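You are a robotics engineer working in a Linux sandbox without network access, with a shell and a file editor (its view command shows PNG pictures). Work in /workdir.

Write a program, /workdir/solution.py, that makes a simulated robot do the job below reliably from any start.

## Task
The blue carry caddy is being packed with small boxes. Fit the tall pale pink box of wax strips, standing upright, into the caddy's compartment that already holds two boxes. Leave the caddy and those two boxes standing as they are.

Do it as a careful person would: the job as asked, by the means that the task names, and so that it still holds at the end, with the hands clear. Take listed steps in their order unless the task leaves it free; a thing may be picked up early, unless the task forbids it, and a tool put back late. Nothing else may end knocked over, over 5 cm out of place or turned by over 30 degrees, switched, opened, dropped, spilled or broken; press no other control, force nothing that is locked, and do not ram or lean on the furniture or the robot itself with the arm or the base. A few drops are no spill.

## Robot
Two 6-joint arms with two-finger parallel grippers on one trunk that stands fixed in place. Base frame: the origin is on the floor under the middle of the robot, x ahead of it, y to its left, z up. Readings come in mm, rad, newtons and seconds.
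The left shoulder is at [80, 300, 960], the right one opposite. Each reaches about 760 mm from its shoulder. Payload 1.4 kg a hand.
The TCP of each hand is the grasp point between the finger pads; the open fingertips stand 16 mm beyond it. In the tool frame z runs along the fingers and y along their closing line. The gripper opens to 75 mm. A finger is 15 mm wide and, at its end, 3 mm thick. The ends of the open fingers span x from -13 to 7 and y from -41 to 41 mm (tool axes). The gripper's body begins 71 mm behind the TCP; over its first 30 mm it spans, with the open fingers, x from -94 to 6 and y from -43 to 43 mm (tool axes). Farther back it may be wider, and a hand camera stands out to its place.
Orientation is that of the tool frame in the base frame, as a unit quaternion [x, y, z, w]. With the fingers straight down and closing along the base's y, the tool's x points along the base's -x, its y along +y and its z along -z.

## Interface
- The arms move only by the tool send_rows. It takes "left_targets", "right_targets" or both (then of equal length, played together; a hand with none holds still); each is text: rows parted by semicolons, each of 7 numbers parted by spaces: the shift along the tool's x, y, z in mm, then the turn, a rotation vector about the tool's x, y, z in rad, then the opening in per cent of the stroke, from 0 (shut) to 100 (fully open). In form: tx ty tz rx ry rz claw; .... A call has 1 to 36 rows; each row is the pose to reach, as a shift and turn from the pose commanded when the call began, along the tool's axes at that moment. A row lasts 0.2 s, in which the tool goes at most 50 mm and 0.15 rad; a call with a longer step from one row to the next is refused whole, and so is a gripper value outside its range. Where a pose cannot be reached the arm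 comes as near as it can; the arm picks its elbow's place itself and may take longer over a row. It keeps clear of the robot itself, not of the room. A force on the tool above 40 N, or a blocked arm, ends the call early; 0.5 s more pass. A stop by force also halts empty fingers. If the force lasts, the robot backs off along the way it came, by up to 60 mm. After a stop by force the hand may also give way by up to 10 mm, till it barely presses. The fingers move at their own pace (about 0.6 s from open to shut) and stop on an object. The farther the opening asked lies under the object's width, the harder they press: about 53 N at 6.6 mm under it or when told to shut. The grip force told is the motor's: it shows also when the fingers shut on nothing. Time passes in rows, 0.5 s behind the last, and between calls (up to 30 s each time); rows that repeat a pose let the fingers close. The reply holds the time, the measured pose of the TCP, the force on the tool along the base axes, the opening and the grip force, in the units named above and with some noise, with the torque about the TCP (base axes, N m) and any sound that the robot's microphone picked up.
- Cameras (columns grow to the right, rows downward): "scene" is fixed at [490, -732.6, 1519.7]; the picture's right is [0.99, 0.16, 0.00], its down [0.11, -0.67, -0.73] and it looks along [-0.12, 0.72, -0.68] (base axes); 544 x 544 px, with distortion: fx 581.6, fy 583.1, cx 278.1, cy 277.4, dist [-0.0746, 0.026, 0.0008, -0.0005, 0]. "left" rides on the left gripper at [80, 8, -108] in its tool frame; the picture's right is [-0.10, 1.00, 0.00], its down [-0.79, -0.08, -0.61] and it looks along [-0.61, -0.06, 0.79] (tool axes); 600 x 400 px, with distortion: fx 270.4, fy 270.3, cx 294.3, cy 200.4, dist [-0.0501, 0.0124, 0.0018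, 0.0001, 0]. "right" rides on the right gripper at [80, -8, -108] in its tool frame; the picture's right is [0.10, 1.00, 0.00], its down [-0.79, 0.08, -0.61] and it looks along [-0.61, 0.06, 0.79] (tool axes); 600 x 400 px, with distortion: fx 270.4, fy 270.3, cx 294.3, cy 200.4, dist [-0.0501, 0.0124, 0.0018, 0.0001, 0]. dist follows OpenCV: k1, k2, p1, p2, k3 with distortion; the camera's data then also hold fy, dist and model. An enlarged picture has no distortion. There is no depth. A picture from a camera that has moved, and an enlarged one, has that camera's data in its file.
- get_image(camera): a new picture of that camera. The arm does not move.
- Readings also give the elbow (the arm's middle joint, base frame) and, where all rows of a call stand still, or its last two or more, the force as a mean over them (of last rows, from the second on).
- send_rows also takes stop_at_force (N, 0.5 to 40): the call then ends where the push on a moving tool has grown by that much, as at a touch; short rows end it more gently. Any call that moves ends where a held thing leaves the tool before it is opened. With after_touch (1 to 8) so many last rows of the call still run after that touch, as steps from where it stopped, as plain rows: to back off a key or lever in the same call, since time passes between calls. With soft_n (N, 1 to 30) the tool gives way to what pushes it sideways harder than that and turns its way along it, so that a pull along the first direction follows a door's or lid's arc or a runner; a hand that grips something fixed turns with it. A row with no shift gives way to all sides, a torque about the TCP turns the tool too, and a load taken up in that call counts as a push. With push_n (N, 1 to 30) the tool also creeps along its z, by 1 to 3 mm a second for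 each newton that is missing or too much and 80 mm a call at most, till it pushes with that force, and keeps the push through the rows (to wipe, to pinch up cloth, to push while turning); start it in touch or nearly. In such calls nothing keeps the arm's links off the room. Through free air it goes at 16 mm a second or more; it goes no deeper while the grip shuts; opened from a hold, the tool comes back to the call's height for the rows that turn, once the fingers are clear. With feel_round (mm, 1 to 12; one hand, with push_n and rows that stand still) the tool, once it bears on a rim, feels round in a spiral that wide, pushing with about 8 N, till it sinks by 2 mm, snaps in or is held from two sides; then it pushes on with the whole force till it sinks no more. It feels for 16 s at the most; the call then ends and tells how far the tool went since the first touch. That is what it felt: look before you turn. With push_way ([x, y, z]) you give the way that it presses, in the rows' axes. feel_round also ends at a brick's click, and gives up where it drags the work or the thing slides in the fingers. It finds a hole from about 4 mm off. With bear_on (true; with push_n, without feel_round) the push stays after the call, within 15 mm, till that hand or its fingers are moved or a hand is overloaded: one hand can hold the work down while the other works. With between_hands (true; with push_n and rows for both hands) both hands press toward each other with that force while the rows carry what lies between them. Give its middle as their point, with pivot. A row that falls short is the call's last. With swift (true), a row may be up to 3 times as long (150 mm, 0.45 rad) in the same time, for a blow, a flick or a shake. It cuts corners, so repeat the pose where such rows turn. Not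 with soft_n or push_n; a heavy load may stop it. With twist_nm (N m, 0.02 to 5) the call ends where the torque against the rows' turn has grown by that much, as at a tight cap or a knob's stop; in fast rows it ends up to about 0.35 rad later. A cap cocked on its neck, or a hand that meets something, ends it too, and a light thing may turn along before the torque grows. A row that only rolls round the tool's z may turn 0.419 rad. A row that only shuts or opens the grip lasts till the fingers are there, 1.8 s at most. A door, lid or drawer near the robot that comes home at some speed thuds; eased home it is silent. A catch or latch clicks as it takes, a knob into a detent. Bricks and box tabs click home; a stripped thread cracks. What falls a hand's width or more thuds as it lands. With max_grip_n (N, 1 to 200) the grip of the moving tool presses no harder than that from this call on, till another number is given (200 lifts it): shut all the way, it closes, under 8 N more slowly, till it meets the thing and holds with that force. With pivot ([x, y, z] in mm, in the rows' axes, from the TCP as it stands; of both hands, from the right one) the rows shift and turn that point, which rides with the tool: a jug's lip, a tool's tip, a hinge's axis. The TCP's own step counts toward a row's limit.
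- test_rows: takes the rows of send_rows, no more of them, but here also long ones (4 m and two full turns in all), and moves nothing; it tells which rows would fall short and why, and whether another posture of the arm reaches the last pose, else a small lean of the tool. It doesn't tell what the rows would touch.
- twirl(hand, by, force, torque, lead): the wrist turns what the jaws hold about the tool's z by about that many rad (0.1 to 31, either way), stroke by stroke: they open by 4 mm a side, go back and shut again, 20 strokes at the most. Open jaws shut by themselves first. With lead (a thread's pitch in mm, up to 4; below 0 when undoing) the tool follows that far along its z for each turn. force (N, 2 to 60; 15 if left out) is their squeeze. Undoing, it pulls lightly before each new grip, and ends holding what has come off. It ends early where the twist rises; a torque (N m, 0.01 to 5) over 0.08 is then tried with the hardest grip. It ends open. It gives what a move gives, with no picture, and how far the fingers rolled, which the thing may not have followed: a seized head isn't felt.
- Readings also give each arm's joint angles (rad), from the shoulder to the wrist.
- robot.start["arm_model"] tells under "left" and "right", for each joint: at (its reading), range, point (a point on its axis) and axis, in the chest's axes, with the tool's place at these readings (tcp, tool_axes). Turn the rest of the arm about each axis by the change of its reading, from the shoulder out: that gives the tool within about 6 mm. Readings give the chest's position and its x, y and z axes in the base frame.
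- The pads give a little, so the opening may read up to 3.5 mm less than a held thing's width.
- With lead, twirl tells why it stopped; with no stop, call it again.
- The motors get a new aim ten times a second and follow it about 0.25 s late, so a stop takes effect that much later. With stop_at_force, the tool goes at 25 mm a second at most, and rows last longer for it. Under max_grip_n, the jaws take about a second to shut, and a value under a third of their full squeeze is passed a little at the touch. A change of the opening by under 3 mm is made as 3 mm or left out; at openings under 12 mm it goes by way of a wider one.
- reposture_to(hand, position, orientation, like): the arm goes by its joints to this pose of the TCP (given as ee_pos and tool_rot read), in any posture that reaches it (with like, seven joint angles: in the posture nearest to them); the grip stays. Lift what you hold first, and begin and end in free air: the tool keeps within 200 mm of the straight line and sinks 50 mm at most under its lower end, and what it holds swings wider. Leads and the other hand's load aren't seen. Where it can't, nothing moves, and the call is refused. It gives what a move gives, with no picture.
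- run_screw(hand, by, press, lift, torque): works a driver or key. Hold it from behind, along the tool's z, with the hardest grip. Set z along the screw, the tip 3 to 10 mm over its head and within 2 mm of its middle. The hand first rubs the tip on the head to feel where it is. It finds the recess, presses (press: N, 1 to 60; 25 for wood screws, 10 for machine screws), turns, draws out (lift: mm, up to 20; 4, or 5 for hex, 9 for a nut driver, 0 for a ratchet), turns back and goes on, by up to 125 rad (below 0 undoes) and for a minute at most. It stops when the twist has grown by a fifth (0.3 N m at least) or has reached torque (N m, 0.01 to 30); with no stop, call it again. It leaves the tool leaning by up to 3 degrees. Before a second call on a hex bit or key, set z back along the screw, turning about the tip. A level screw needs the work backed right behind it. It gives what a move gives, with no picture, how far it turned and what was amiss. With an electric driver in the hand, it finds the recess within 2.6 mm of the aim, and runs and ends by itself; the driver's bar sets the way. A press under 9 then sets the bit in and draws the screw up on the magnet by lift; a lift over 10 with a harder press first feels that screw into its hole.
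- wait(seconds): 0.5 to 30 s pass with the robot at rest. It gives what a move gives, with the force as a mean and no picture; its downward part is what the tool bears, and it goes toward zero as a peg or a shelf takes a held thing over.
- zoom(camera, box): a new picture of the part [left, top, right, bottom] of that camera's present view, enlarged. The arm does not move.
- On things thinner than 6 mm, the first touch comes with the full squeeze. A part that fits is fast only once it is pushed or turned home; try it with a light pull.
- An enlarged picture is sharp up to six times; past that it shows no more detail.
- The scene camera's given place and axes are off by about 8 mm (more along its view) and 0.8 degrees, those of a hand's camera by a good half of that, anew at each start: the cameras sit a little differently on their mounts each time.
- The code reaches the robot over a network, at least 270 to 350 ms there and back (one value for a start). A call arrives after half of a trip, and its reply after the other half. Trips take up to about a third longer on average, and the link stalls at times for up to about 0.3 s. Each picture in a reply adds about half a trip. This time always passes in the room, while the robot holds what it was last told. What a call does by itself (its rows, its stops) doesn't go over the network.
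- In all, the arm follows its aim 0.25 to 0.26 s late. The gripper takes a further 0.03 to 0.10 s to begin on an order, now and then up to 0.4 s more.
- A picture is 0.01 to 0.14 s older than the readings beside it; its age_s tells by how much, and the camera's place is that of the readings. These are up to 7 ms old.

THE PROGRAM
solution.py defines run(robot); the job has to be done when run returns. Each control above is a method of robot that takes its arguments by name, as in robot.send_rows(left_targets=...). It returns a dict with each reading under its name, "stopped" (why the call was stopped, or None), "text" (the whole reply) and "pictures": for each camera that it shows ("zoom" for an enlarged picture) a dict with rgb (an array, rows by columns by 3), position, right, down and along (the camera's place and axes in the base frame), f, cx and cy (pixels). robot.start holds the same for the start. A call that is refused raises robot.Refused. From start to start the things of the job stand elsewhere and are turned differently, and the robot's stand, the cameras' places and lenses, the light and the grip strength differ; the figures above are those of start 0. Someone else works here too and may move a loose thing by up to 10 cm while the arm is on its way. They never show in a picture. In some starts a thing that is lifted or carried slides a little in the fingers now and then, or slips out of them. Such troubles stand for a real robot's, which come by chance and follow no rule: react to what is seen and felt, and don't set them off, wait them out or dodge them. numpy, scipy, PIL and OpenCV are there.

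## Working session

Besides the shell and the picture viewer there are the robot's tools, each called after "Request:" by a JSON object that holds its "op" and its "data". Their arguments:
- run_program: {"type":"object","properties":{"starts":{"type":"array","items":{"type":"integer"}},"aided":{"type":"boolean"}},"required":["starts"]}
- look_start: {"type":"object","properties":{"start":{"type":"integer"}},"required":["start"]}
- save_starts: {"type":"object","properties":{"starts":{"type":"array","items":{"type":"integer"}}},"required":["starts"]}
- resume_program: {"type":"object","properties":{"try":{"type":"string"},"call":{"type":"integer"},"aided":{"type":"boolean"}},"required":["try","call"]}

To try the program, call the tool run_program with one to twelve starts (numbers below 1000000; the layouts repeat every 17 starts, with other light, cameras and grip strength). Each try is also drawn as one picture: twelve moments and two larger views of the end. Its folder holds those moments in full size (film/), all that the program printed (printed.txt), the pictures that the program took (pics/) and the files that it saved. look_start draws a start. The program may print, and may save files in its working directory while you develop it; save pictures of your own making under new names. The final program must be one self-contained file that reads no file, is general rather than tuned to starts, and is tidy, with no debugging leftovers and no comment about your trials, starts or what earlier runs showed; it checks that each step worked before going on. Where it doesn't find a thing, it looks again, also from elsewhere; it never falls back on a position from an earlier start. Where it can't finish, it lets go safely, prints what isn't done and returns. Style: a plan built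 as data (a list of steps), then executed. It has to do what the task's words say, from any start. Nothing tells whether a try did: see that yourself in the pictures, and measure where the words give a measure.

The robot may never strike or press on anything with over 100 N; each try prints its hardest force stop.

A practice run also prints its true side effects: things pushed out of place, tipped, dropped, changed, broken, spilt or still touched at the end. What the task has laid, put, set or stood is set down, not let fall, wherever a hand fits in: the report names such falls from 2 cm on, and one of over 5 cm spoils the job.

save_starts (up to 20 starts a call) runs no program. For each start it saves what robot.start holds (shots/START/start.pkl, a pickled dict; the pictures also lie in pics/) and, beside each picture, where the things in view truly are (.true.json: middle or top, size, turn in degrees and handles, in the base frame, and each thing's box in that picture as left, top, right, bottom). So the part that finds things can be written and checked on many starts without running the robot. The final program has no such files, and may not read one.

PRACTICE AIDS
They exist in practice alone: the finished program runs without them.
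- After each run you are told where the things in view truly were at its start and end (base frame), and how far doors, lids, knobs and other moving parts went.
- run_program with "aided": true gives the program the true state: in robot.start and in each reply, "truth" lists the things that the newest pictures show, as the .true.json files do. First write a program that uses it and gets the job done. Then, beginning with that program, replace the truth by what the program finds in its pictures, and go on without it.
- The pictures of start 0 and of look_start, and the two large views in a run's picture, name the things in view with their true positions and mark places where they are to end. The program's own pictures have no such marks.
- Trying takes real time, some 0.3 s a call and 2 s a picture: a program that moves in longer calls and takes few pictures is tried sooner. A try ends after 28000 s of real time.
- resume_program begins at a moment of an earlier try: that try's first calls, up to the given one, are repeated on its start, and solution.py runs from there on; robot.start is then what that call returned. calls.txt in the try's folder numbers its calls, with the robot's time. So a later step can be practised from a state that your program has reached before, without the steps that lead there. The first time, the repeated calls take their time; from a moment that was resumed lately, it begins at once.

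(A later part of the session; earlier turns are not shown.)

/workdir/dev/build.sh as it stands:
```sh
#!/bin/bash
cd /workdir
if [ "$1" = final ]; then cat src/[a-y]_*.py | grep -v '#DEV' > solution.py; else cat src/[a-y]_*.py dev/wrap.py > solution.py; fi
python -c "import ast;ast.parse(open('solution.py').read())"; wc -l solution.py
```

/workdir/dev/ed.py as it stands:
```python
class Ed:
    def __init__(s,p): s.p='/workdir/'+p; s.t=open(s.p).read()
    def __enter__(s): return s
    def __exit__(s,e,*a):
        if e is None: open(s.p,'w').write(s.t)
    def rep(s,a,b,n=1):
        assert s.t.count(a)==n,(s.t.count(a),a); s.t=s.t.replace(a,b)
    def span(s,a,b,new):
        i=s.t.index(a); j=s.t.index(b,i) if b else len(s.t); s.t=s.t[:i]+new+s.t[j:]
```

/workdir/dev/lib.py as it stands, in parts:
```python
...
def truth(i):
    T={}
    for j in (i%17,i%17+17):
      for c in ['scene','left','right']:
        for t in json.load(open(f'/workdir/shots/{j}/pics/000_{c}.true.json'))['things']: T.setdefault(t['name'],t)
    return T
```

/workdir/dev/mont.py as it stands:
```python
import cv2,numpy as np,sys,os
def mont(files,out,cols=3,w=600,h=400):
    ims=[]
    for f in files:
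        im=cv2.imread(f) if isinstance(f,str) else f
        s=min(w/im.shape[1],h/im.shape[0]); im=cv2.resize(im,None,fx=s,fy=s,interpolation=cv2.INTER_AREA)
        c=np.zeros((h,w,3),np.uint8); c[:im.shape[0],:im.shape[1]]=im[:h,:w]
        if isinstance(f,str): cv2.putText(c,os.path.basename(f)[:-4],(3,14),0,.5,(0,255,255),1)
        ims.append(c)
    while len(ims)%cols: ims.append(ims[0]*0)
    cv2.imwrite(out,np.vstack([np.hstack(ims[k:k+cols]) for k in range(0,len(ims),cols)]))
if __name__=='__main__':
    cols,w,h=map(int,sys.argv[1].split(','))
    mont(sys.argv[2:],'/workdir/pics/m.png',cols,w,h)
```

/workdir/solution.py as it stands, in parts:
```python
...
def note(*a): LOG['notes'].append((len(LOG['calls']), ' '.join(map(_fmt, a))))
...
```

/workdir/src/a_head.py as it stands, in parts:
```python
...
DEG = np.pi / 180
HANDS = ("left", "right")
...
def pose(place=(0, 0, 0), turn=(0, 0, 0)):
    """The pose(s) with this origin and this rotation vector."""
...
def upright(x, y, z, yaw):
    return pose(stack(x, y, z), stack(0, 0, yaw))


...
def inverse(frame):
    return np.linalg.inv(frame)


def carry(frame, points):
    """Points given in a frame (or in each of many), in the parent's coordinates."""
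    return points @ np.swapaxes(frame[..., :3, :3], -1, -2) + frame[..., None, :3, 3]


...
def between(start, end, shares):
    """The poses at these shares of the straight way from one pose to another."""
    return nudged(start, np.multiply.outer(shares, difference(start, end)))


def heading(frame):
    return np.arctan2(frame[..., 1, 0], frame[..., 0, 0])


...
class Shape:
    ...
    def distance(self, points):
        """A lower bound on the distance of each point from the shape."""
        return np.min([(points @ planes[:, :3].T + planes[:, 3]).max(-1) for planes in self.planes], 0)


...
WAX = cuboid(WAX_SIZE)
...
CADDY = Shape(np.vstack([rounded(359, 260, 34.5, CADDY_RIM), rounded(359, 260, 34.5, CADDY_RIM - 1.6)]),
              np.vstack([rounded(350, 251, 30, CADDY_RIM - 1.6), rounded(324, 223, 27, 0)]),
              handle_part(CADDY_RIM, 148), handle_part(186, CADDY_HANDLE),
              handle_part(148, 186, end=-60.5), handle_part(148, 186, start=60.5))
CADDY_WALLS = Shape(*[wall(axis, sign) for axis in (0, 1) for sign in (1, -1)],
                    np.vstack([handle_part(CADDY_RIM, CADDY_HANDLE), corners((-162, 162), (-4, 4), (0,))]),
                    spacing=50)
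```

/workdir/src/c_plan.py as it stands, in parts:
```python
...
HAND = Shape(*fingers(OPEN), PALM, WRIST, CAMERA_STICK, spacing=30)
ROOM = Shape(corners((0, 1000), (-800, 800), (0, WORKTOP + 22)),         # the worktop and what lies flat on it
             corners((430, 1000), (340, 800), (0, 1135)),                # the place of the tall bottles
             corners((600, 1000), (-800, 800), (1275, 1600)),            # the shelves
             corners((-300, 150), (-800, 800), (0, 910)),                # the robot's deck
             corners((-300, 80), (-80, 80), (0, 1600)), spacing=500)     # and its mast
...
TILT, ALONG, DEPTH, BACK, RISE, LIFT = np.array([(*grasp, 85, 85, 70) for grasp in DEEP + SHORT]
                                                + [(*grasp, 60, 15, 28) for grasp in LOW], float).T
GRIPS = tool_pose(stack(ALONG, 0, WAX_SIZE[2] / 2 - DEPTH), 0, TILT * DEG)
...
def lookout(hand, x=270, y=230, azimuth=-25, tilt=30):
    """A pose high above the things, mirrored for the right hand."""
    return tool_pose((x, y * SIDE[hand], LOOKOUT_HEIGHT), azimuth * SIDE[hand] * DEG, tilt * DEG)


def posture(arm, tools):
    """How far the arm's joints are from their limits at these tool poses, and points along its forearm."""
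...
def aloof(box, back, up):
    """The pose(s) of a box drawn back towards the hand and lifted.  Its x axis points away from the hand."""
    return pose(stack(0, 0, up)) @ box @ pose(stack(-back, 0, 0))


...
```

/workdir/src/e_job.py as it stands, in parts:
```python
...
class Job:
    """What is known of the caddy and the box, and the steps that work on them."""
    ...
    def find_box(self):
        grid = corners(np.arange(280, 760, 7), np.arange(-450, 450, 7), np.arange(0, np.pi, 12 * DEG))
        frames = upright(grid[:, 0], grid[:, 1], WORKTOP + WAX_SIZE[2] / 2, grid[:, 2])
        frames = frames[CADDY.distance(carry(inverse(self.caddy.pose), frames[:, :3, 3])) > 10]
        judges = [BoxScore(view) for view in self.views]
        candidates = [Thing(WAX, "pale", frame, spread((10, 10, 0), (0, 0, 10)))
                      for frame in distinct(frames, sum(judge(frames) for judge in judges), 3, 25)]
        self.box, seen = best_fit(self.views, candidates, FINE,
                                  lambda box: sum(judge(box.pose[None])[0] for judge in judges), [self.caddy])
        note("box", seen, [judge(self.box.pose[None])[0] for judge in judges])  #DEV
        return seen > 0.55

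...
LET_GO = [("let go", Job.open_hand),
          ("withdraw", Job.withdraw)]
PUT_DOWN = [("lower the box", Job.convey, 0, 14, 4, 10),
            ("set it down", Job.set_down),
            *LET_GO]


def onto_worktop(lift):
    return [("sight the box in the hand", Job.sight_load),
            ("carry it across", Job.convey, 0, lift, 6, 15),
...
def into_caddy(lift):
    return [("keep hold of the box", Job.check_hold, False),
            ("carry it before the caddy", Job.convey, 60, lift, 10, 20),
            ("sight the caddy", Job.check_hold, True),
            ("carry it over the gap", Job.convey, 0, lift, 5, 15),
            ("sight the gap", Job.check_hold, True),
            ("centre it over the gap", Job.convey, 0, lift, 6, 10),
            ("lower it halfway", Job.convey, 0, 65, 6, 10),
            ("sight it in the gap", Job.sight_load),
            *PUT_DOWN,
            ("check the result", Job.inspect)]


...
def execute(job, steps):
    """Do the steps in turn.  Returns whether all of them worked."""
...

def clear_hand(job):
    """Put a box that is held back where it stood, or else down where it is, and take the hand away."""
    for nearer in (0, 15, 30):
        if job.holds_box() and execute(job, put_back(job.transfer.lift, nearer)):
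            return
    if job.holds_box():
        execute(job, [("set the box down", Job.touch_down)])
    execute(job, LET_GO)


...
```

```bash
cd /workdir/dev; cat > t16.py <<'E'
from core import *
slot=pose((0,-59,71.5))
arms=[types.SimpleNamespace(hand=h,offset=np.eye(4)) for h in HANDS]
def parts(arm,route,caddy,standing):
    route=[f.reshape(-1,4,4) for f in np.broadcast_arrays(*route)]; R=[]
    for a,b in zip(route,route[1:]):
        tools=between(a,b,np.linspace(0,1,6)); jr,fa=posture(arm,tools)
        R.append([jr.min(0)/.25,((ROOM.distance(fa)-40)/20).min((0,2)),(ROOM.distance(carry(tools,HAND.skeleton))/20).min((0,2)),(CADDY_WALLS.distance(carry(inverse(caddy)@tools,HAND.skeleton))/20).min((0,2)),(HAND.distance(carry(inverse(tools)@standing,WAX.skeleton[::5]))/18).min((0,2))])
    return np.array(R)
for i,x,y,yaw in [(10,438,272,144),(14,504,291,115),(5,584,184,35),(8,511,71,50),(11,466,154,98),(16,520,237,140),(3,427,303,138),(1,482,100,35),(6,543,156,78),(12,545,201,130),(16,454,124,61),(12,537,208,91),(2,455,39,28),(4,469,170,105),(12,443,247,136),(15,505,191,106)]:
    c=truth(i)['carry caddy']['centre'][:2]; caddy=upright(*c,850,-np.pi/2); box=upright(x,y,917.5,yaw*DEG); out=[]
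    for arm in arms:
        for f in (0,np.pi):
            src=box@upright(0,0,0,f)
            R=parts(arm,[lookout(arm.hand),aloof(src,BACK,RISE)@GRIPS,src@GRIPS,aloof(src,0,LIFT)@GRIPS],caddy,box)
            m=R.min((0,1)); k=m.argmax(); leg,why=np.unravel_index(R[...,k].argmin(),(3,5))
            out.append((round(m[k],2),arm.hand[0],round(heading(src)/DEG),'g%d t%d'%(k,TILT[k]),'leg%d'%leg,('joint','forearm','room','caddy','box')[why]))
    out.sort(reverse=True); print(i,c,x,y,yaw,'gap %.0f'%CADDY.distance(carry(inverse(caddy)@box,WAX.skeleton)).min(),*[' '.join(map(str,o))+' |' for o in out[:2]])
E
python t16.py
```

```text
10 [494.0, -70.0] 438 272 144 gap 66 -0.28 l -36 g9 t60 leg1 room | -1.0 r 144 g14 t20 leg0 joint |
14 [473.0, -70.0] 504 291 115 gap 72 -1.0 r 115 g0 t30 leg0 joint | -1.83 l 115 g13 t10 leg1 room |
5 [684.0, -170.0] 584 184 35 gap 92 0.96 l 35 g2 t45 leg0 joint | -0.41 r 35 g11 t70 leg2 joint |
8 [550.0, -232.0] 511 71 50 gap 50 -0.16 r 50 g5 t60 leg1 caddy | -1.0 l 50 g13 t10 leg0 joint |
11 [497.0, -120.0] 466 154 98 gap 31 -0.11 l -82 g12 t0 leg2 joint | -0.13 r 98 g11 t70 leg1 caddy |
16 [472.0, -120.0] 520 237 140 gap 72 -0.48 l -40 g13 t10 leg0 room | -1.0 r 140 g12 t0 leg0 joint |
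3 [633.0, -120.0] 427 303 138 gap 166 -0.41 l -42 g11 t70 leg1 room | -1.0 r 138 g16 t40 leg0 joint |
1 [593.0, -120.0] 482 100 35 gap 24 -0.13 r 35 g7 t50 leg1 caddy | -0.13 l 35 g7 t50 leg1 caddy |
6 [650.0, -184.0] 543 156 78 gap 96 -0.19 r 78 g18 t60 leg2 caddy | -1.08 l -102 g13 t10 leg2 joint |
12 [614.0, -70.0] 545 201 130 gap 37 -0.71 l -50 g14 t20 leg1 room | -1.0 r 130 g12 t0 leg0 joint |
16 [472.0, -120.0] 454 124 61 gap 22 0.15 l -119 g12 t0 leg2 joint | 0.04 r 61 g1 t40 leg1 caddy |
12 [614.0, -70.0] 537 208 91 gap 60 -1.0 r 91 g0 t30 leg0 joint | -1.18 l 91 g12 t0 leg2 joint |
2 [562.0, -170.0] 455 39 28 gap 18 -0.12 r 28 g11 t70 leg1 caddy | -0.12 l 28 g11 t70 leg1 caddy |
4 [597.0, -70.0] 469 170 105 gap 28 -0.24 l -75 g12 t0 leg0 room | -0.56 l 105 g12 t0 leg1 joint |
12 [614.0, -70.0] 443 247 136 gap 112 -0.08 l -44 g12 t0 leg1 room | -1.0 r 136 g13 t10 leg0 joint |
15 [630.0, -120.0] 505 191 106 gap 96 -0.68 l 106 g12 t0 leg0 joint | -1.0 r 106 g0 t30 leg0 joint |
```

```bash
cd /workdir/dev; python - <<'E'
from ed import Ed
with Ed('src/e_job.py') as e:
    e.rep('''        note("box", seen, [judge(self.box.pose[None])[0] for judge in judges])  #DEV
        return seen > 0.55''','''        note("box", seen, [judge(self.box.pose[None])[0] for judge in judges])  #DEV
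        return seen > 0.5''')
    e.rep('''            *LET_GO]


def onto''','''            *LET_GO]
INSPECT = [("check the result", Job.inspect)]


def onto''')
    e.rep('''            *PUT_DOWN,
            ("check the result", Job.inspect)]''','''            *PUT_DOWN,
            *INSPECT]''')
    e.rep('''                clear_hand(job)
        if job.done:''','''                clear_hand(job)
        elif job.goal is not None:
            execute(job, INSPECT)
        if job.done:''')
E
cd ..; dev/build.sh final; awk 'length>120{print FILENAME": "FNR": "length}' solution.py; sed -n '/^# -* the job/,$p' solution.py | sed -n '120,260p'; dev/build.sh
```

```text
1064 solution.py
solution.py: 308: 125
            share, count = view.support(box, [self.caddy])
            scores[k] += (share - 0.3) * count
        first = np.argmax(scores)
        second = np.argmax(np.where(np.abs(places - places[first]) > PACKED_SIZE[0] + 6, scores, -np.inf))
        return scores[second], across, (places[first], places[second])

    def is_free(self, place):
        """Whether most pictures show nothing blue at each point around a box's foot."""
        points = carry(place @ FOOT, corners((-50, -25, 0, 25, 50), (-25, 0, 25), (25,)))
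        blue = [sample(view.blue, view.project(points)[0][None])[0] for view in self.views]
        return (np.median(blue, 0) < 0.5).all()

    def choose(self):
        transfer = choose_transfer(self.arms, self.box.pose, self.caddy.pose, self.slot, self.is_free)
        if transfer.arm is None:
            raise Trouble("neither hand has a way to carry the box")
        self.transfer, self.box.pose = transfer, transfer.source
        self.goal = inverse(self.caddy.pose) @ transfer.target if transfer.into_caddy else None

    # Picking the box up.

    def make_room(self, working=None):
        """Park one hand aside, and bring the working one to its lookout."""
        working = working or self.arm
        for arm in sorted(self.arms, key=lambda arm: arm is working):
            arm.reach(lookout(arm.hand) if arm is working else lookout(arm.hand, *PARKED), 15)

    def open_hand(self):
        self.arm.open_to(OPEN)
        self.load = None
        if self.arm.width < OPEN - 10:
            raise Trouble("the fingers do not open")

    def approach(self, share, within, pace):
        self.arm.reach(aloof(self.box.pose, *self.transfer.stand_off * share) @ self.transfer.grip, within, pace)

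    def refine(self, view, scene, box):
        """Fit a box and the caddy to the hand's view and the scene camera's, and learn where the hand is."""
        fit([view, scene], [box, self.caddy], (8, *FINE))
        self.arm.learn(view)

    def sight_box(self, doubt):
        """Find the box again, up to doubt mm from where the hand's camera should show it."""
        view, scene = self.arm.view(), self.scene_view(self.views[-1])
        self.caddy.expect(spread((3, 3, 0), (0, 0, 0.5)))
        self.box.expect(spread((4, 4, 0), (0, 0, 2)))
        fit([view], [self.caddy], COARSE if doubt > 20 else COARSE[4:], [self.box])
        judge, steps = BoxScore(view), np.linspace(-doubt, doubt, 13)
        x, y, z, yaw = corners(steps, steps, steps[::2] / 2, steps[::2] * 0.7).T
        tries = self.box.pose @ upright(x, y, 0, yaw * DEG)
        best = np.argmax(judge(aloof(tries, 0, z)) + BoxScore(scene)(tries)
                         - 0.004 * np.linalg.norm([x, y, z, yaw], axis=0))
        self.box.pose, view.pose = tries[best], pose((0, 0, -z[best])) @ view.pose
        self.refine(view, scene, self.box)
        moved = np.linalg.norm(difference(self.transfer.source, self.box.pose)[:3])
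        if moved > 20 or judge(self.box.pose[None])[0] < 0.1 or view.support(self.box)[0] < 0.55:
            raise Trouble("the box is not where it was")

    def grip(self):
        self.load = self.between_fingers(self.box.pose)
        self.arm.open_to(0, max_grip_n=GRIP_FORCE)
        self.check_grip()

    def between_fingers(self, box):
        """A box's pose in the hand's frame, squared up between the fingers."""
        meant = inverse(self.transfer.grip)
        return nudged(meant, difference(meant, inverse(self.arm.pose) @ box) * (1, 0, 1, 0, 1, 0))

    def holds_box(self):
        return self.load is not None and abs(self.arm.width - WAX_SIZE[1]) < 4

    def check_grip(self):
        if not self.holds_box():
            raise Trouble("the fingers do not hold the box")

    # Carrying it.

    @property
    def target(self):
        return self.caddy.pose @ self.goal if self.transfer.into_caddy else self.transfer.target

    def bring(self, box, within, pace):
        """Take the box to a pose, leaning it about its foot where the hand would else be cramped."""
        tools = box @ FOOT @ pose(turn=stack(0, SLANTS * DEG, 0)) @ inverse(self.load @ FOOT)
        merit = np.minimum(ease(self.arm, [tools, tools], self.caddy.pose, berth=12), 0.5) - 0.05 * np.abs(SLANTS)
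        self.arm.reach(tools[np.argmax(merit)], within, pace)
        self.check_grip()

    def lift(self):
        foot = self.arm.pose @ self.load @ FOOT
        self.bring(upright(*foot[:2, 3], self.transfer.source[2, 3] + self.transfer.lift, heading(foot)), 6, 15)

    def convey(self, back, up, within, pace):
        self.bring(aloof(self.target, back, up), within, pace)

    def sight_load(self):
        """See how the box sits in the fingers, and where the caddy is from there.  Returns how well that shows."""
        view, scene = self.arm.view(), self.scene_view(self.views[-1])
        by_hand = Thing(CADDY, "blue", inverse(view.pose) @ self.caddy.pose, solid=CADDY_WALLS)
        self.load = search_load(view, self.load, [by_hand])
        self.caddy.expect(spread((6, 6, 0), (0, 0, 1)))
        fit([view], [self.caddy], COARSE, [Thing(WAX, "pale", view.pose @ self.load)])
        held = Thing(WAX, "pale", view.pose @ self.load, spread(5, (4, 4, 1)))
        self.refine(view, scene, held)
        self.load = self.between_fingers(held.pose)
        return view.support(self.caddy, [held])[0]

    def check_hold(self, at_caddy):
        """Make sure that the box is still well held and, when it is there, that the caddy is where it was."""
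        if self.sight_load() < 0.55 and at_caddy:
            raise Trouble("the caddy is not where it was")
        x, _, z = inverse(self.load)[:3, 3]
        swing = difference(inverse(self.transfer.grip), self.load)[4]
        if min(WAX_SIZE[0] / 2 - abs(x), WAX_SIZE[2] / 2 - z) < 6 or abs(swing) > 11 * DEG:
            raise Trouble("the box has slid too far in the fingers")

    def touch_down(self):
        """Let the hand sink till the box bears on something."""
        for _ in range(8):
            height, down = self.arm.pose[2, 3], self.arm.read[:3, :3].T @ (0, 0, -1)
            self.arm.send(np.array([self.arm.pose] * 6), push_n=3, push_way=down.tolist())
            if self.arm.pose[2, 3] > height - 5 or not self.holds_box():
                return

    def set_down(self):
        self.touch_down()
        self.check_grip()
        self.box.pose = self.arm.pose @ self.load
        if self.box.pose[2, 3] > self.target[2, 3] + 18:
            raise Trouble("the box does not come to rest where it should")

    def withdraw(self):
        """Draw the open hand back from the box and go up to the lookout."""
        if self.arm.pose[2, 3] < WORKTOP + WAX_SIZE[2] + 25:
            back, up = self.transfer.stand_off
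            ahead = np.cross(self.arm.pose[:3, 1], (0, 0, 1))
            self.arm.reach(pose(-back * ahead + (0, 0, up)) @ self.arm.pose, 10, 15)
        self.arm.reach(lookout(self.arm.hand), 15)

    def inspect(self):
        """Make sure that the box stands upright in the gap."""
1114 solution.py
```

Request:
{"op": "run_program", "data": {"starts": [59,60,61,62,63,64,65,66,67,68,69,70], "aided": true}}

```text
start 59: the program ran to its end; ended at 85 s after 47 calls; force stops 0; side effects: none; picture: runs/014_start59/film.png
truly, at the start (base frame, mm): wax strips box middle [449.0, 48.0, 917.0], turned 29.0 degrees; caddy top [491.0, -232.0, 854.0], turned -90.0 degrees; washing machine start button middle [282.0, 275.0, 760.0], slid to -0.0 (shut 0.0, open 2.0); tumble dryer power button middle [262.0, -260.0, 760.0], slid to -0.0 (shut 0.0, open 2.0); tumble dryer start button middle [262.0, -365.0, 760.0], slid to -0.0 (shut 0.0, open 2.0); washing machine power button middle [282.0, 380.0, 760.0], slid to -0.0 (shut 0.0, open 2.0); cotton buds box middle [491.0, -342.0, 896.0], turned -90.0 degrees; spray bottle middle [470.0, 400.0, 985.0], turned -90.0 degrees; tumble dryer program dial middle [254.0, -105.0, 776.0], turned to 0.0 degrees (shut 0.0, open 315.0); tumble dryer water tank middle [336.0, 78.0, 768.0], slid to 0.0 (shut 0.0, open 200.0); carry caddy middle [550.0, -232.0, 955.0], turned -90.0 degrees; cotton buds box middle [491.0, -122.0, 896.0], turned -90.0 degrees; washing machine program dial middle [274.0, 535.0, 776.0], turned to 0.0 degrees (shut 0.0, open 315.0); contact lenses box middle [603.0, 48.0, 875.0], turned -90.0 degrees; squeegee middle [550.0, 650.0, 862.0], turned -90.0 degrees
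truly, at the end (base frame, mm): wax strips box middle [497.0, -230.0, 921.0], turned 0.0 degrees; caddy top [492.0, -232.0, 854.0], turned -90.0 degrees; spray bottle trigger middle [470.0, 437.0, 1075.0], turned to -0.0 degrees (shut 0.0, open 20.0); spray bottle middle [470.0, 400.0, 985.0], turned -90.0 degrees; cotton buds box middle [492.0, -122.0, 896.0], turned -90.0 degrees; cotton buds box middle [492.0, -342.0, 896.0], turned -90.0 degrees; washing machine power button middle [282.0, 380.0, 760.0], slid to -0.0 (shut 0.0, open 2.0); carry caddy middle [550.0, -232.0, 955.0], turned -90.0 degrees; tumble dryer power button middle [262.0, -260.0, 760.0], slid to -0.0 (shut 0.0, open 2.0); tumble dryer program dial middle [254.0, -105.0, 776.0], turned to 0.0 degrees (shut 0.0, open 315.0); washing machine start button middle [282.0, 275.0, 760.0], slid to -0.0 (shut 0.0, open 2.0); washing machine program dial middle [274.0, 535.0, 776.0], turned to 0.0 degrees (shut 0.0, open 315.0); tumble dryer start button middle [262.0, -365.0, 760.0], slid to -0.0 (shut 0.0, open 2.0); tumble dryer water tank middle [336.0, 78.0, 768.0], slid to 0.0 (shut 0.0, open 200.0)
truly, parts that move: washing machine start button slides from 0 (shut) to 2 (open) mm: -0 at the start, -0 to -0 on the way, -0 at the end; tumble dryer power button slides from 0 (shut) to 2 (open) mm: -0 at the start, -0 to -0 on the way, -0 at the end; tumble dryer start button slides from 0 (shut) to 2 (open) mm: -0 at the start, -0 to -0 on the way, -0 at the end; washing machine power button slides from 0 (shut) to 2 (open) mm: -0 at the start, -0 to -0 on the way, -0 at the end; tumble dryer program dial turns from 0 (shut) to 315 (open) degrees: 0 at the start, 0 to 0 on the way, 0 at the end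; tumble dryer water tank slides from 0 (shut) to 200 (open) mm: 0 at the start, 0 to 0 on the way, 0 at the end; washing machine program dial turns from 0 (shut) to 315 (open) degrees: 0 at the start, 0 to 0 on the way, 0 at the end; spray bottle trigger turns from 0 (shut) to 20 (open) degrees: -0 at the start, -0 to -0 on the way, -0 at the end
Done: the box of wax strips stands between the two boxes in the caddy.

start 60: the program ran to its end; ended at 98 s after 52 calls; force stops 0; side effects: none; picture: runs/014_start60/film.png
truly, at the start (base frame, mm): wax strips box middle [435.0, 218.0, 917.0], turned -148.0 degrees; washing machine start button middle [332.0, 325.0, 760.0], slid to -0.0 (shut 0.0, open 2.0); tumble dryer start button middle [312.0, -315.0, 760.0], slid to -0.0 (shut 0.0, open 2.0); washing machine power button middle [332.0, 430.0, 760.0], slid to -0.0 (shut 0.0, open 2.0); cotton buds box middle [447.0, -230.0, 896.0], turned -90.0 degrees; tumble dryer water tank middle [386.0, 128.0, 768.0], slid to 0.0 (shut 0.0, open 200.0); tumble dryer power button middle [312.0, -210.0, 760.0], slid to -0.0 (shut 0.0, open 2.0); spray bottle middle [520.0, 450.0, 985.0], turned -90.0 degrees; contact lenses box middle [559.0, 160.0, 875.0], turned -90.0 degrees; carry caddy middle [506.0, -120.0, 955.0], turned -90.0 degrees; cotton buds box middle [447.0, -10.0, 896.0], turned -90.0 degrees
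truly, at the end (base frame, mm): wax strips box middle [450.0, -121.0, 921.0], turned 149.0 degrees; cotton buds box middle [448.0, -230.0, 896.0], turned -90.0 degrees; spray bottle trigger middle [520.0, 487.0, 1075.0], turned to -0.0 degrees (shut 0.0, open 20.0); spray bottle middle [520.0, 450.0, 985.0], turned -90.0 degrees; carry caddy middle [506.0, -120.0, 955.0], turned -90.0 degrees; washing machine power button middle [332.0, 430.0, 760.0], slid to -0.0 (shut 0.0, open 2.0); cotton buds box middle [448.0, -10.0, 896.0], turned -90.0 degrees; washing machine start button middle [332.0, 325.0, 760.0], slid to -0.0 (shut 0.0, open 2.0); tumble dryer program dial middle [304.0, -55.0, 776.0], turned to 0.0 degrees (shut 0.0, open 315.0); washing machine program dial middle [324.0, 585.0, 776.0], turned to 0.0 degrees (shut 0.0, open 315.0); contact lenses box middle [559.0, 160.0, 875.0], turned -90.0 degrees; tumble dryer water tank middle [386.0, 128.0, 768.0], slid to 0.0 (shut 0.0, open 200.0)
truly, parts that move: washing machine start button slides from 0 (shut) to 2 (open) mm: -0 at the start, -0 to -0 on the way, -0 at the end; tumble dryer start button slides from 0 (shut) to 2 (open) mm: -0 at the start, -0 to -0 on the way, -0 at the end; washing machine power button slides from 0 (shut) to 2 (open) mm: -0 at the start, -0 to -0 on the way, -0 at the end; tumble dryer water tank slides from 0 (shut) to 200 (open) mm: 0 at the start, 0 to 0 on the way, 0 at the end; tumble dryer power button slides from 0 (shut) to 2 (open) mm: -0 at the start, -0 to -0 on the way, -0 at the end; tumble dryer program dial turns from 0 (shut) to 315 (open) degrees: 0 at the start, 0 to 0 on the way, 0 at the end; spray bottle trigger turns from 0 (shut) to 20 (open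) degrees: -0 at the start, -0 to -0 on the way, -0 at the end; washing machine program dial turns from 0 (shut) to 315 (open) degrees: 0 at the start, 0 to 0 on the way, 0 at the end
Done: the box of wax strips stands between the two boxes in the caddy.

start 61: the program ran to its end; ended at 152 s after 84 calls; force stops 0; side effects: none; picture: runs/014_start61/film.png
truly, at the start (base frame, mm): wax strips box middle [360.0, 231.0, 917.0], turned -69.0 degrees; washing machine start button middle [332.0, 375.0, 760.0], slid to -0.0 (shut 0.0, open 2.0); tumble dryer water tank middle [386.0, 178.0, 768.0], slid to 0.0 (shut 0.0, open 200.0); contact lenses box middle [547.0, 210.0, 875.0], turned -90.0 degrees; tumble dryer start button middle [312.0, -265.0, 760.0], slid to -0.0 (shut 0.0, open 2.0); washing machine power button middle [332.0, 480.0, 760.0], slid to -0.0 (shut 0.0, open 2.0); cotton buds box middle [435.0, -180.0, 896.0], turned -90.0 degrees; spray bottle middle [520.0, 500.0, 985.0], turned -90.0 degrees; cotton buds box middle [435.0, 40.0, 896.0], turned -90.0 degrees; tumble dryer power button middle [312.0, -160.0, 760.0], slid to -0.0 (shut 0.0, open 2.0); spray bottle trigger middle [520.0, 537.0, 1075.0], turned to -0.0 degrees (shut 0.0, open 20.0); tumble dryer program dial middle [304.0, -5.0, 776.0], turned to 0.0 degrees (shut 0.0, open 315.0); carry caddy middle [494.0, -70.0, 955.0], turned -90.0 degrees; washing machine program dial middle [324.0, 635.0, 776.0], turned to 0.0 degrees (shut 0.0, open 315.0)
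truly, at the end (base frame, mm): wax strips box middle [438.0, -72.0, 921.0], turned -1.0 degrees; cotton buds box middle [436.0, -180.0, 896.0], turned -90.0 degrees; spray bottle trigger middle [520.0, 537.0, 1075.0], turned to -0.0 degrees (shut 0.0, open 20.0); spray bottle middle [520.0, 500.0, 985.0], turned -90.0 degrees; carry caddy middle [494.0, -70.0, 955.0], turned -90.0 degrees; washing machine start button middle [332.0, 375.0, 760.0], slid to -0.0 (shut 0.0, open 2.0); washing machine power button middle [332.0, 480.0, 760.0], slid to -0.0 (shut 0.0, open 2.0); cotton buds box middle [436.0, 40.0, 896.0], turned -90.0 degrees; tumble dryer program dial middle [304.0, -5.0, 776.0], turned to 0.0 degrees (shut 0.0, open 315.0); contact lenses box middle [547.0, 210.0, 875.0], turned -90.0 degrees; tumble dryer water tank middle [386.0, 178.0, 768.0], slid to 0.0 (shut 0.0, open 200.0); washing machine program dial middle [324.0, 635.0, 776.0], turned to 0.0 degrees (shut 0.0, open 315.0)
truly, parts that move: washing machine start button slides from 0 (shut) to 2 (open) mm: -0 at the start, -0 to -0 on the way, -0 at the end; tumble dryer water tank slides from 0 (shut) to 200 (open) mm: 0 at the start, 0 to 0 on the way, 0 at the end; tumble dryer start button slides from 0 (shut) to 2 (open) mm: -0 at the start, -0 to -0 on the way, -0 at the end; washing machine power button slides from 0 (shut) to 2 (open) mm: -0 at the start, -0 to -0 on the way, -0 at the end; tumble dryer power button slides from 0 (shut) to 2 (open) mm: -0 at the start, -0 to -0 on the way, -0 at the end; spray bottle trigger turns from 0 (shut) to 20 (open) degrees: -0 at the start, -0 to -0 on the way, -0 at the end; tumble dryer program dial turns from 0 (shut) to 315 (open)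 degrees: 0 at the start, 0 to 0 on the way, 0 at the end; washing machine program dial turns from 0 (shut) to 315 (open) degrees: 0 at the start, 0 to 0 on the way, 0 at the end
Done: the box of wax strips stands between the two boxes in the caddy.

start 62: the program ran to its end; ended at 162 s after 88 calls; force stops 0; side effects: none; picture: runs/014_start62/film.png
truly, at the start (base frame, mm): wax strips box middle [457.0, 204.0, 917.0], turned -113.0 degrees; washing machine start button middle [332.0, 325.0, 760.0], slid to -0.0 (shut 0.0, open 2.0); tumble dryer start button middle [312.0, -315.0, 760.0], slid to -0.0 (shut 0.0, open 2.0); washing machine power button middle [332.0, 430.0, 760.0], slid to -0.0 (shut 0.0, open 2.0); cotton buds box middle [438.0, -230.0, 896.0], turned -90.0 degrees; tumble dryer water tank middle [386.0, 128.0, 768.0], slid to 0.0 (shut 0.0, open 200.0); tumble dryer power button middle [312.0, -210.0, 760.0], slid to -0.0 (shut 0.0, open 2.0); spray bottle middle [520.0, 450.0, 985.0], turned -90.0 degrees; contact lenses box middle [550.0, 160.0, 875.0], turned -90.0 degrees; carry caddy middle [497.0, -120.0, 955.0], turned -90.0 degrees; cotton buds box middle [438.0, -10.0, 896.0], turned -90.0 degrees; tumble dryer program dial middle [304.0, -55.0, 776.0], turned to 0.0 degrees (shut 0.0, open 315.0)
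truly, at the end (base frame, mm): wax strips box middle [440.0, -122.0, 921.0], turned 151.0 degrees; cotton buds box middle [438.0, -230.0, 896.0], turned -90.0 degrees; spray bottle trigger middle [520.0, 487.0, 1075.0], turned to -0.0 degrees (shut 0.0, open 20.0); spray bottle middle [520.0, 450.0, 985.0], turned -90.0 degrees; carry caddy middle [497.0, -120.0, 955.0], turned -90.0 degrees; tumble dryer power button middle [312.0, -210.0, 760.0], slid to -0.0 (shut 0.0, open 2.0); cotton buds box middle [438.0, -10.0, 896.0], turned -90.0 degrees; washing machine start button middle [332.0, 325.0, 760.0], slid to -0.0 (shut 0.0, open 2.0); washing machine power button middle [332.0, 430.0, 760.0], slid to -0.0 (shut 0.0, open 2.0); tumble dryer start button middle [312.0, -315.0, 760.0], slid to -0.0 (shut 0.0, open 2.0); tumble dryer program dial middle [304.0, -55.0, 776.0], turned to 0.0 degrees (shut 0.0, open 315.0); washing machine program dial middle [324.0, 585.0, 776.0], turned to 0.0 degrees (shut 0.0, open 315.0); contact lenses box middle [550.0, 160.0, 875.0], turned -90.0 degrees; tumble dryer water tank middle [386.0, 128.0, 768.0], slid to 0.0 (shut 0.0, open 200.0)
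truly, parts that move: washing machine start button slides from 0 (shut) to 2 (open) mm: -0 at the start, -0 to -0 on the way, -0 at the end; tumble dryer start button slides from 0 (shut) to 2 (open) mm: -0 at the start, -0 to -0 on the way, -0 at the end; washing machine power button slides from 0 (shut) to 2 (open) mm: -0 at the start, -0 to -0 on the way, -0 at the end; tumble dryer water tank slides from 0 (shut) to 200 (open) mm: 0 at the start, 0 to 0 on the way, 0 at the end; tumble dryer power button slides from 0 (shut) to 2 (open) mm: -0 at the start, -0 to -0 on the way, -0 at the end; tumble dryer program dial turns from 0 (shut) to 315 (open) degrees: 0 at the start, 0 to 0 on the way, 0 at the end; spray bottle trigger turns from 0 (shut) to 20 (open) degrees: -0 at the start, -0 to -0 on the way, -0 at the end; washing machine program dial turns from 0 (shut) to 315 (open) degrees: 0 at the start, 0 to 0 on the way, 0 at the end
Done: the box of wax strips stands between the two boxes in the caddy.

start 63: the program ran to its end; ended at 300 s after 165 calls; force stops 0; side effects: none; picture: runs/014_start63/film.png
truly, at the start (base frame, mm): wax strips box middle [406.0, 157.0, 917.0], turned -44.0 degrees; caddy top [555.0, -70.0, 854.0], turned -90.0 degrees; tumble dryer start button middle [362.0, -265.0, 760.0], slid to -0.0 (shut 0.0, open 2.0); washing machine start button middle [382.0, 375.0, 760.0], slid to -0.0 (shut 0.0, open 2.0); tumble dryer water tank middle [436.0, 178.0, 768.0], slid to 0.0 (shut 0.0, open 200.0); tumble dryer power button middle [362.0, -160.0, 760.0], slid to -0.0 (shut 0.0, open 2.0); cotton buds box middle [555.0, -180.0, 896.0], turned -90.0 degrees; washing machine power button middle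 [382.0, 480.0, 760.0], slid to -0.0 (shut 0.0, open 2.0); spray bottle middle [570.0, 500.0, 985.0], turned -90.0 degrees; contact lenses box middle [667.0, 210.0, 875.0], turned -90.0 degrees; cotton buds box middle [555.0, 40.0, 896.0], turned -90.0 degrees; carry caddy middle [614.0, -70.0, 955.0], turned -90.0 degrees; tumble dryer program dial middle [354.0, -5.0, 776.0], turned to 0.0 degrees (shut 0.0, open 315.0); spray bottle trigger middle [570.0, 537.0, 1075.0], turned to -0.0 degrees (shut 0.0, open 20.0); washing machine program dial middle [374.0, 635.0, 776.0], turned to 0.0 degrees (shut 0.0, open 315.0)
truly, at the end (base frame, mm): wax strips box middle [556.0, -74.0, 921.0], turned -29.0 degrees; caddy top [552.0, -69.0, 854.0], turned -91.0 degrees; spray bottle trigger middle [570.0, 537.0, 1075.0], turned to -0.0 degrees (shut 0.0, open 20.0); cotton buds box middle [551.0, -179.0, 896.0], turned -91.0 degrees; tumble dryer start button middle [362.0, -265.0, 760.0], slid to -0.0 (shut 0.0, open 2.0); tumble dryer power button middle [362.0, -160.0, 760.0], slid to -0.0 (shut 0.0, open 2.0); washing machine start button middle [382.0, 375.0, 760.0], slid to -0.0 (shut 0.0, open 2.0); spray bottle middle [570.0, 500.0, 985.0], turned -90.0 degrees; washing machine power button middle [382.0, 480.0, 760.0], slid to -0.0 (shut 0.0, open 2.0); tumble dryer program dial middle [354.0, -5.0, 776.0], turned to 0.0 degrees (shut 0.0, open 315.0); carry caddy middle [611.0, -69.0, 955.0], turned -91.0 degrees; tumble dryer water tank middle [436.0, 178.0, 768.0], slid to 0.0 (shut 0.0, open 200.0); washing machine program dial middle [374.0, 635.0, 776.0], turned to 0.0 degrees (shut 0.0, open 315.0); cotton buds box middle [554.0, 41.0, 896.0], turned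 -91.0 degrees
truly, parts that move: tumble dryer start button slides from 0 (shut) to 2 (open) mm: -0 at the start, -0 to -0 on the way, -0 at the end; washing machine start button slides from 0 (shut) to 2 (open) mm: -0 at the start, -0 to -0 on the way, -0 at the end; tumble dryer water tank slides from 0 (shut) to 200 (open) mm: 0 at the start, 0 to 0 on the way, 0 at the end; tumble dryer power button slides from 0 (shut) to 2 (open) mm: -0 at the start, -0 to -0 on the way, -0 at the end; washing machine power button slides from 0 (shut) to 2 (open) mm: -0 at the start, -0 to -0 on the way, -0 at the end; tumble dryer program dial turns from 0 (shut) to 315 (open) degrees: 0 at the start, 0 to 0 on the way, 0 at the end; spray bottle trigger turns from 0 (shut) to 20 (open) degrees: -0 at the start, -0 to -0 on the way, -0 at the end; washing machine program dial turns from 0 (shut) to 315 (open) degrees: 0 at the start, 0 to 0 on the way, 0 at the end
Could not keep hold of the box: the box has slid too far in the fingers.
Could not keep hold of the box: the box has slid too far in the fingers.
Could not keep hold of the box: the box has slid too far in the fingers.
Done: the box of wax strips stands between the two boxes in the caddy.

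start 64: the program ran to its end; ended at 92 s after 48 calls; force stops 0; side effects: none; picture: runs/014_start64/film.png
truly, at the start (base frame, mm): wax strips box middle [548.0, 89.0, 917.0], turned 27.0 degrees; caddy top [541.0, -230.0, 854.0], turned -90.0 degrees; tumble dryer start button middle [312.0, -315.0, 760.0], slid to -0.0 (shut 0.0, open 2.0); washing machine start button middle [332.0, 325.0, 760.0], slid to -0.0 (shut 0.0, open 2.0); tumble dryer power button middle [312.0, -210.0, 760.0], slid to -0.0 (shut 0.0, open 2.0); washing machine power button middle [332.0, 430.0, 760.0], slid to -0.0 (shut 0.0, open 2.0); spray bottle middle [520.0, 450.0, 985.0], turned -90.0 degrees; tumble dryer water tank middle [386.0, 128.0, 768.0], slid to 0.0 (shut 0.0, open 200.0); cotton buds box middle [541.0, -340.0, 896.0], turned -90.0 degrees; tumble dryer program dial middle [304.0, -55.0, 776.0], turned to 0.0 degrees (shut 0.0, open 315.0); cotton buds box middle [541.0, -120.0, 896.0], turned -90.0 degrees; carry caddy middle [600.0, -230.0, 955.0], turned -90.0 degrees; contact lenses box middle [653.0, 50.0, 875.0], turned -90.0 degrees
truly, at the end (base frame, mm): wax strips box middle [546.0, -229.0, 921.0], turned 0.0 degrees; spray bottle trigger middle [520.0, 487.0, 1075.0], turned to -0.0 degrees (shut 0.0, open 20.0); spray bottle middle [520.0, 450.0, 985.0], turned -90.0 degrees; tumble dryer power button middle [312.0, -210.0, 760.0], slid to -0.0 (shut 0.0, open 2.0); washing machine start button middle [332.0, 325.0, 760.0], slid to -0.0 (shut 0.0, open 2.0); washing machine power button middle [332.0, 430.0, 760.0], slid to -0.0 (shut 0.0, open 2.0); tumble dryer start button middle [312.0, -315.0, 760.0], slid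 to -0.0 (shut 0.0, open 2.0); cotton buds box middle [542.0, -340.0, 896.0], turned -90.0 degrees; cotton buds box middle [542.0, -120.0, 896.0], turned -90.0 degrees; tumble dryer program dial middle [304.0, -55.0, 776.0], turned to 0.0 degrees (shut 0.0, open 315.0); carry caddy middle [600.0, -230.0, 955.0], turned -90.0 degrees; washing machine program dial middle [324.0, 585.0, 776.0], turned to 0.0 degrees (shut 0.0, open 315.0); tumble dryer water tank middle [386.0, 128.0, 768.0], slid to 0.0 (shut 0.0, open 200.0)
truly, parts that move: tumble dryer start button slides from 0 (shut) to 2 (open) mm: -0 at the start, -0 to -0 on the way, -0 at the end; washing machine start button slides from 0 (shut) to 2 (open) mm: -0 at the start, -0 to -0 on the way, -0 at the end; tumble dryer power button slides from 0 (shut) to 2 (open) mm: -0 at the start, -0 to -0 on the way, -0 at the end; washing machine power button slides from 0 (shut) to 2 (open) mm: -0 at the start, -0 to -0 on the way, -0 at the end; tumble dryer water tank slides from 0 (shut) to 200 (open) mm: 0 at the start, 0 to 0 on the way, 0 at the end; tumble dryer program dial turns from 0 (shut) to 315 (open) degrees: 0 at the start, 0 to 0 on the way, 0 at the end; spray bottle trigger turns from 0 (shut) to 20 (open) degrees: -0 at the start, -0 to -0 on the way, -0 at the end; washing machine program dial turns from 0 (shut) to 315 (open) degrees: 0 at the start, 0 to 0 on the way, 0 at the end
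Done: the box of wax strips stands between the two boxes in the caddy.

start 65: the program ran to its end; ended at 98 s after 52 calls; force stops 0; side effects: none; picture: runs/014_start65/film.png
truly, at the start (base frame, mm): wax strips box middle [415.0, 255.0, 917.0], turned 148.0 degrees; caddy top [414.0, -70.0, 854.0], turned -90.0 degrees; washing machine start button middle [332.0, 375.0, 760.0], slid to -0.0 (shut 0.0, open 2.0); washing machine power button middle [332.0, 480.0, 760.0], slid to -0.0 (shut 0.0, open 2.0); spray bottle middle [520.0, 500.0, 985.0], turned -90.0 degrees; tumble dryer start button middle [312.0, -265.0, 760.0], slid to -0.0 (shut 0.0, open 2.0); cotton buds box middle [414.0, -180.0, 896.0], turned -90.0 degrees; contact lenses box middle [526.0, 210.0, 875.0], turned -90.0 degrees; tumble dryer water tank middle [386.0, 178.0, 768.0], slid to 0.0 (shut 0.0, open 200.0); washing machine program dial middle [324.0, 635.0, 776.0], turned to 0.0 degrees (shut 0.0, open 315.0); spray bottle trigger middle [520.0, 537.0, 1075.0], turned to -0.0 degrees (shut 0.0, open 20.0); tumble dryer power button middle [312.0, -160.0, 760.0], slid to -0.0 (shut 0.0, open 2.0); carry caddy middle [473.0, -70.0, 955.0], turned -90.0 degrees; cotton buds box middle [414.0, 40.0, 896.0], turned -90.0 degrees; squeegee middle [600.0, 750.0, 862.0], turned -90.0 degrees; tumble dryer program dial middle [304.0, -5.0, 776.0], turned to 0.0 degrees (shut 0.0, open 315.0)
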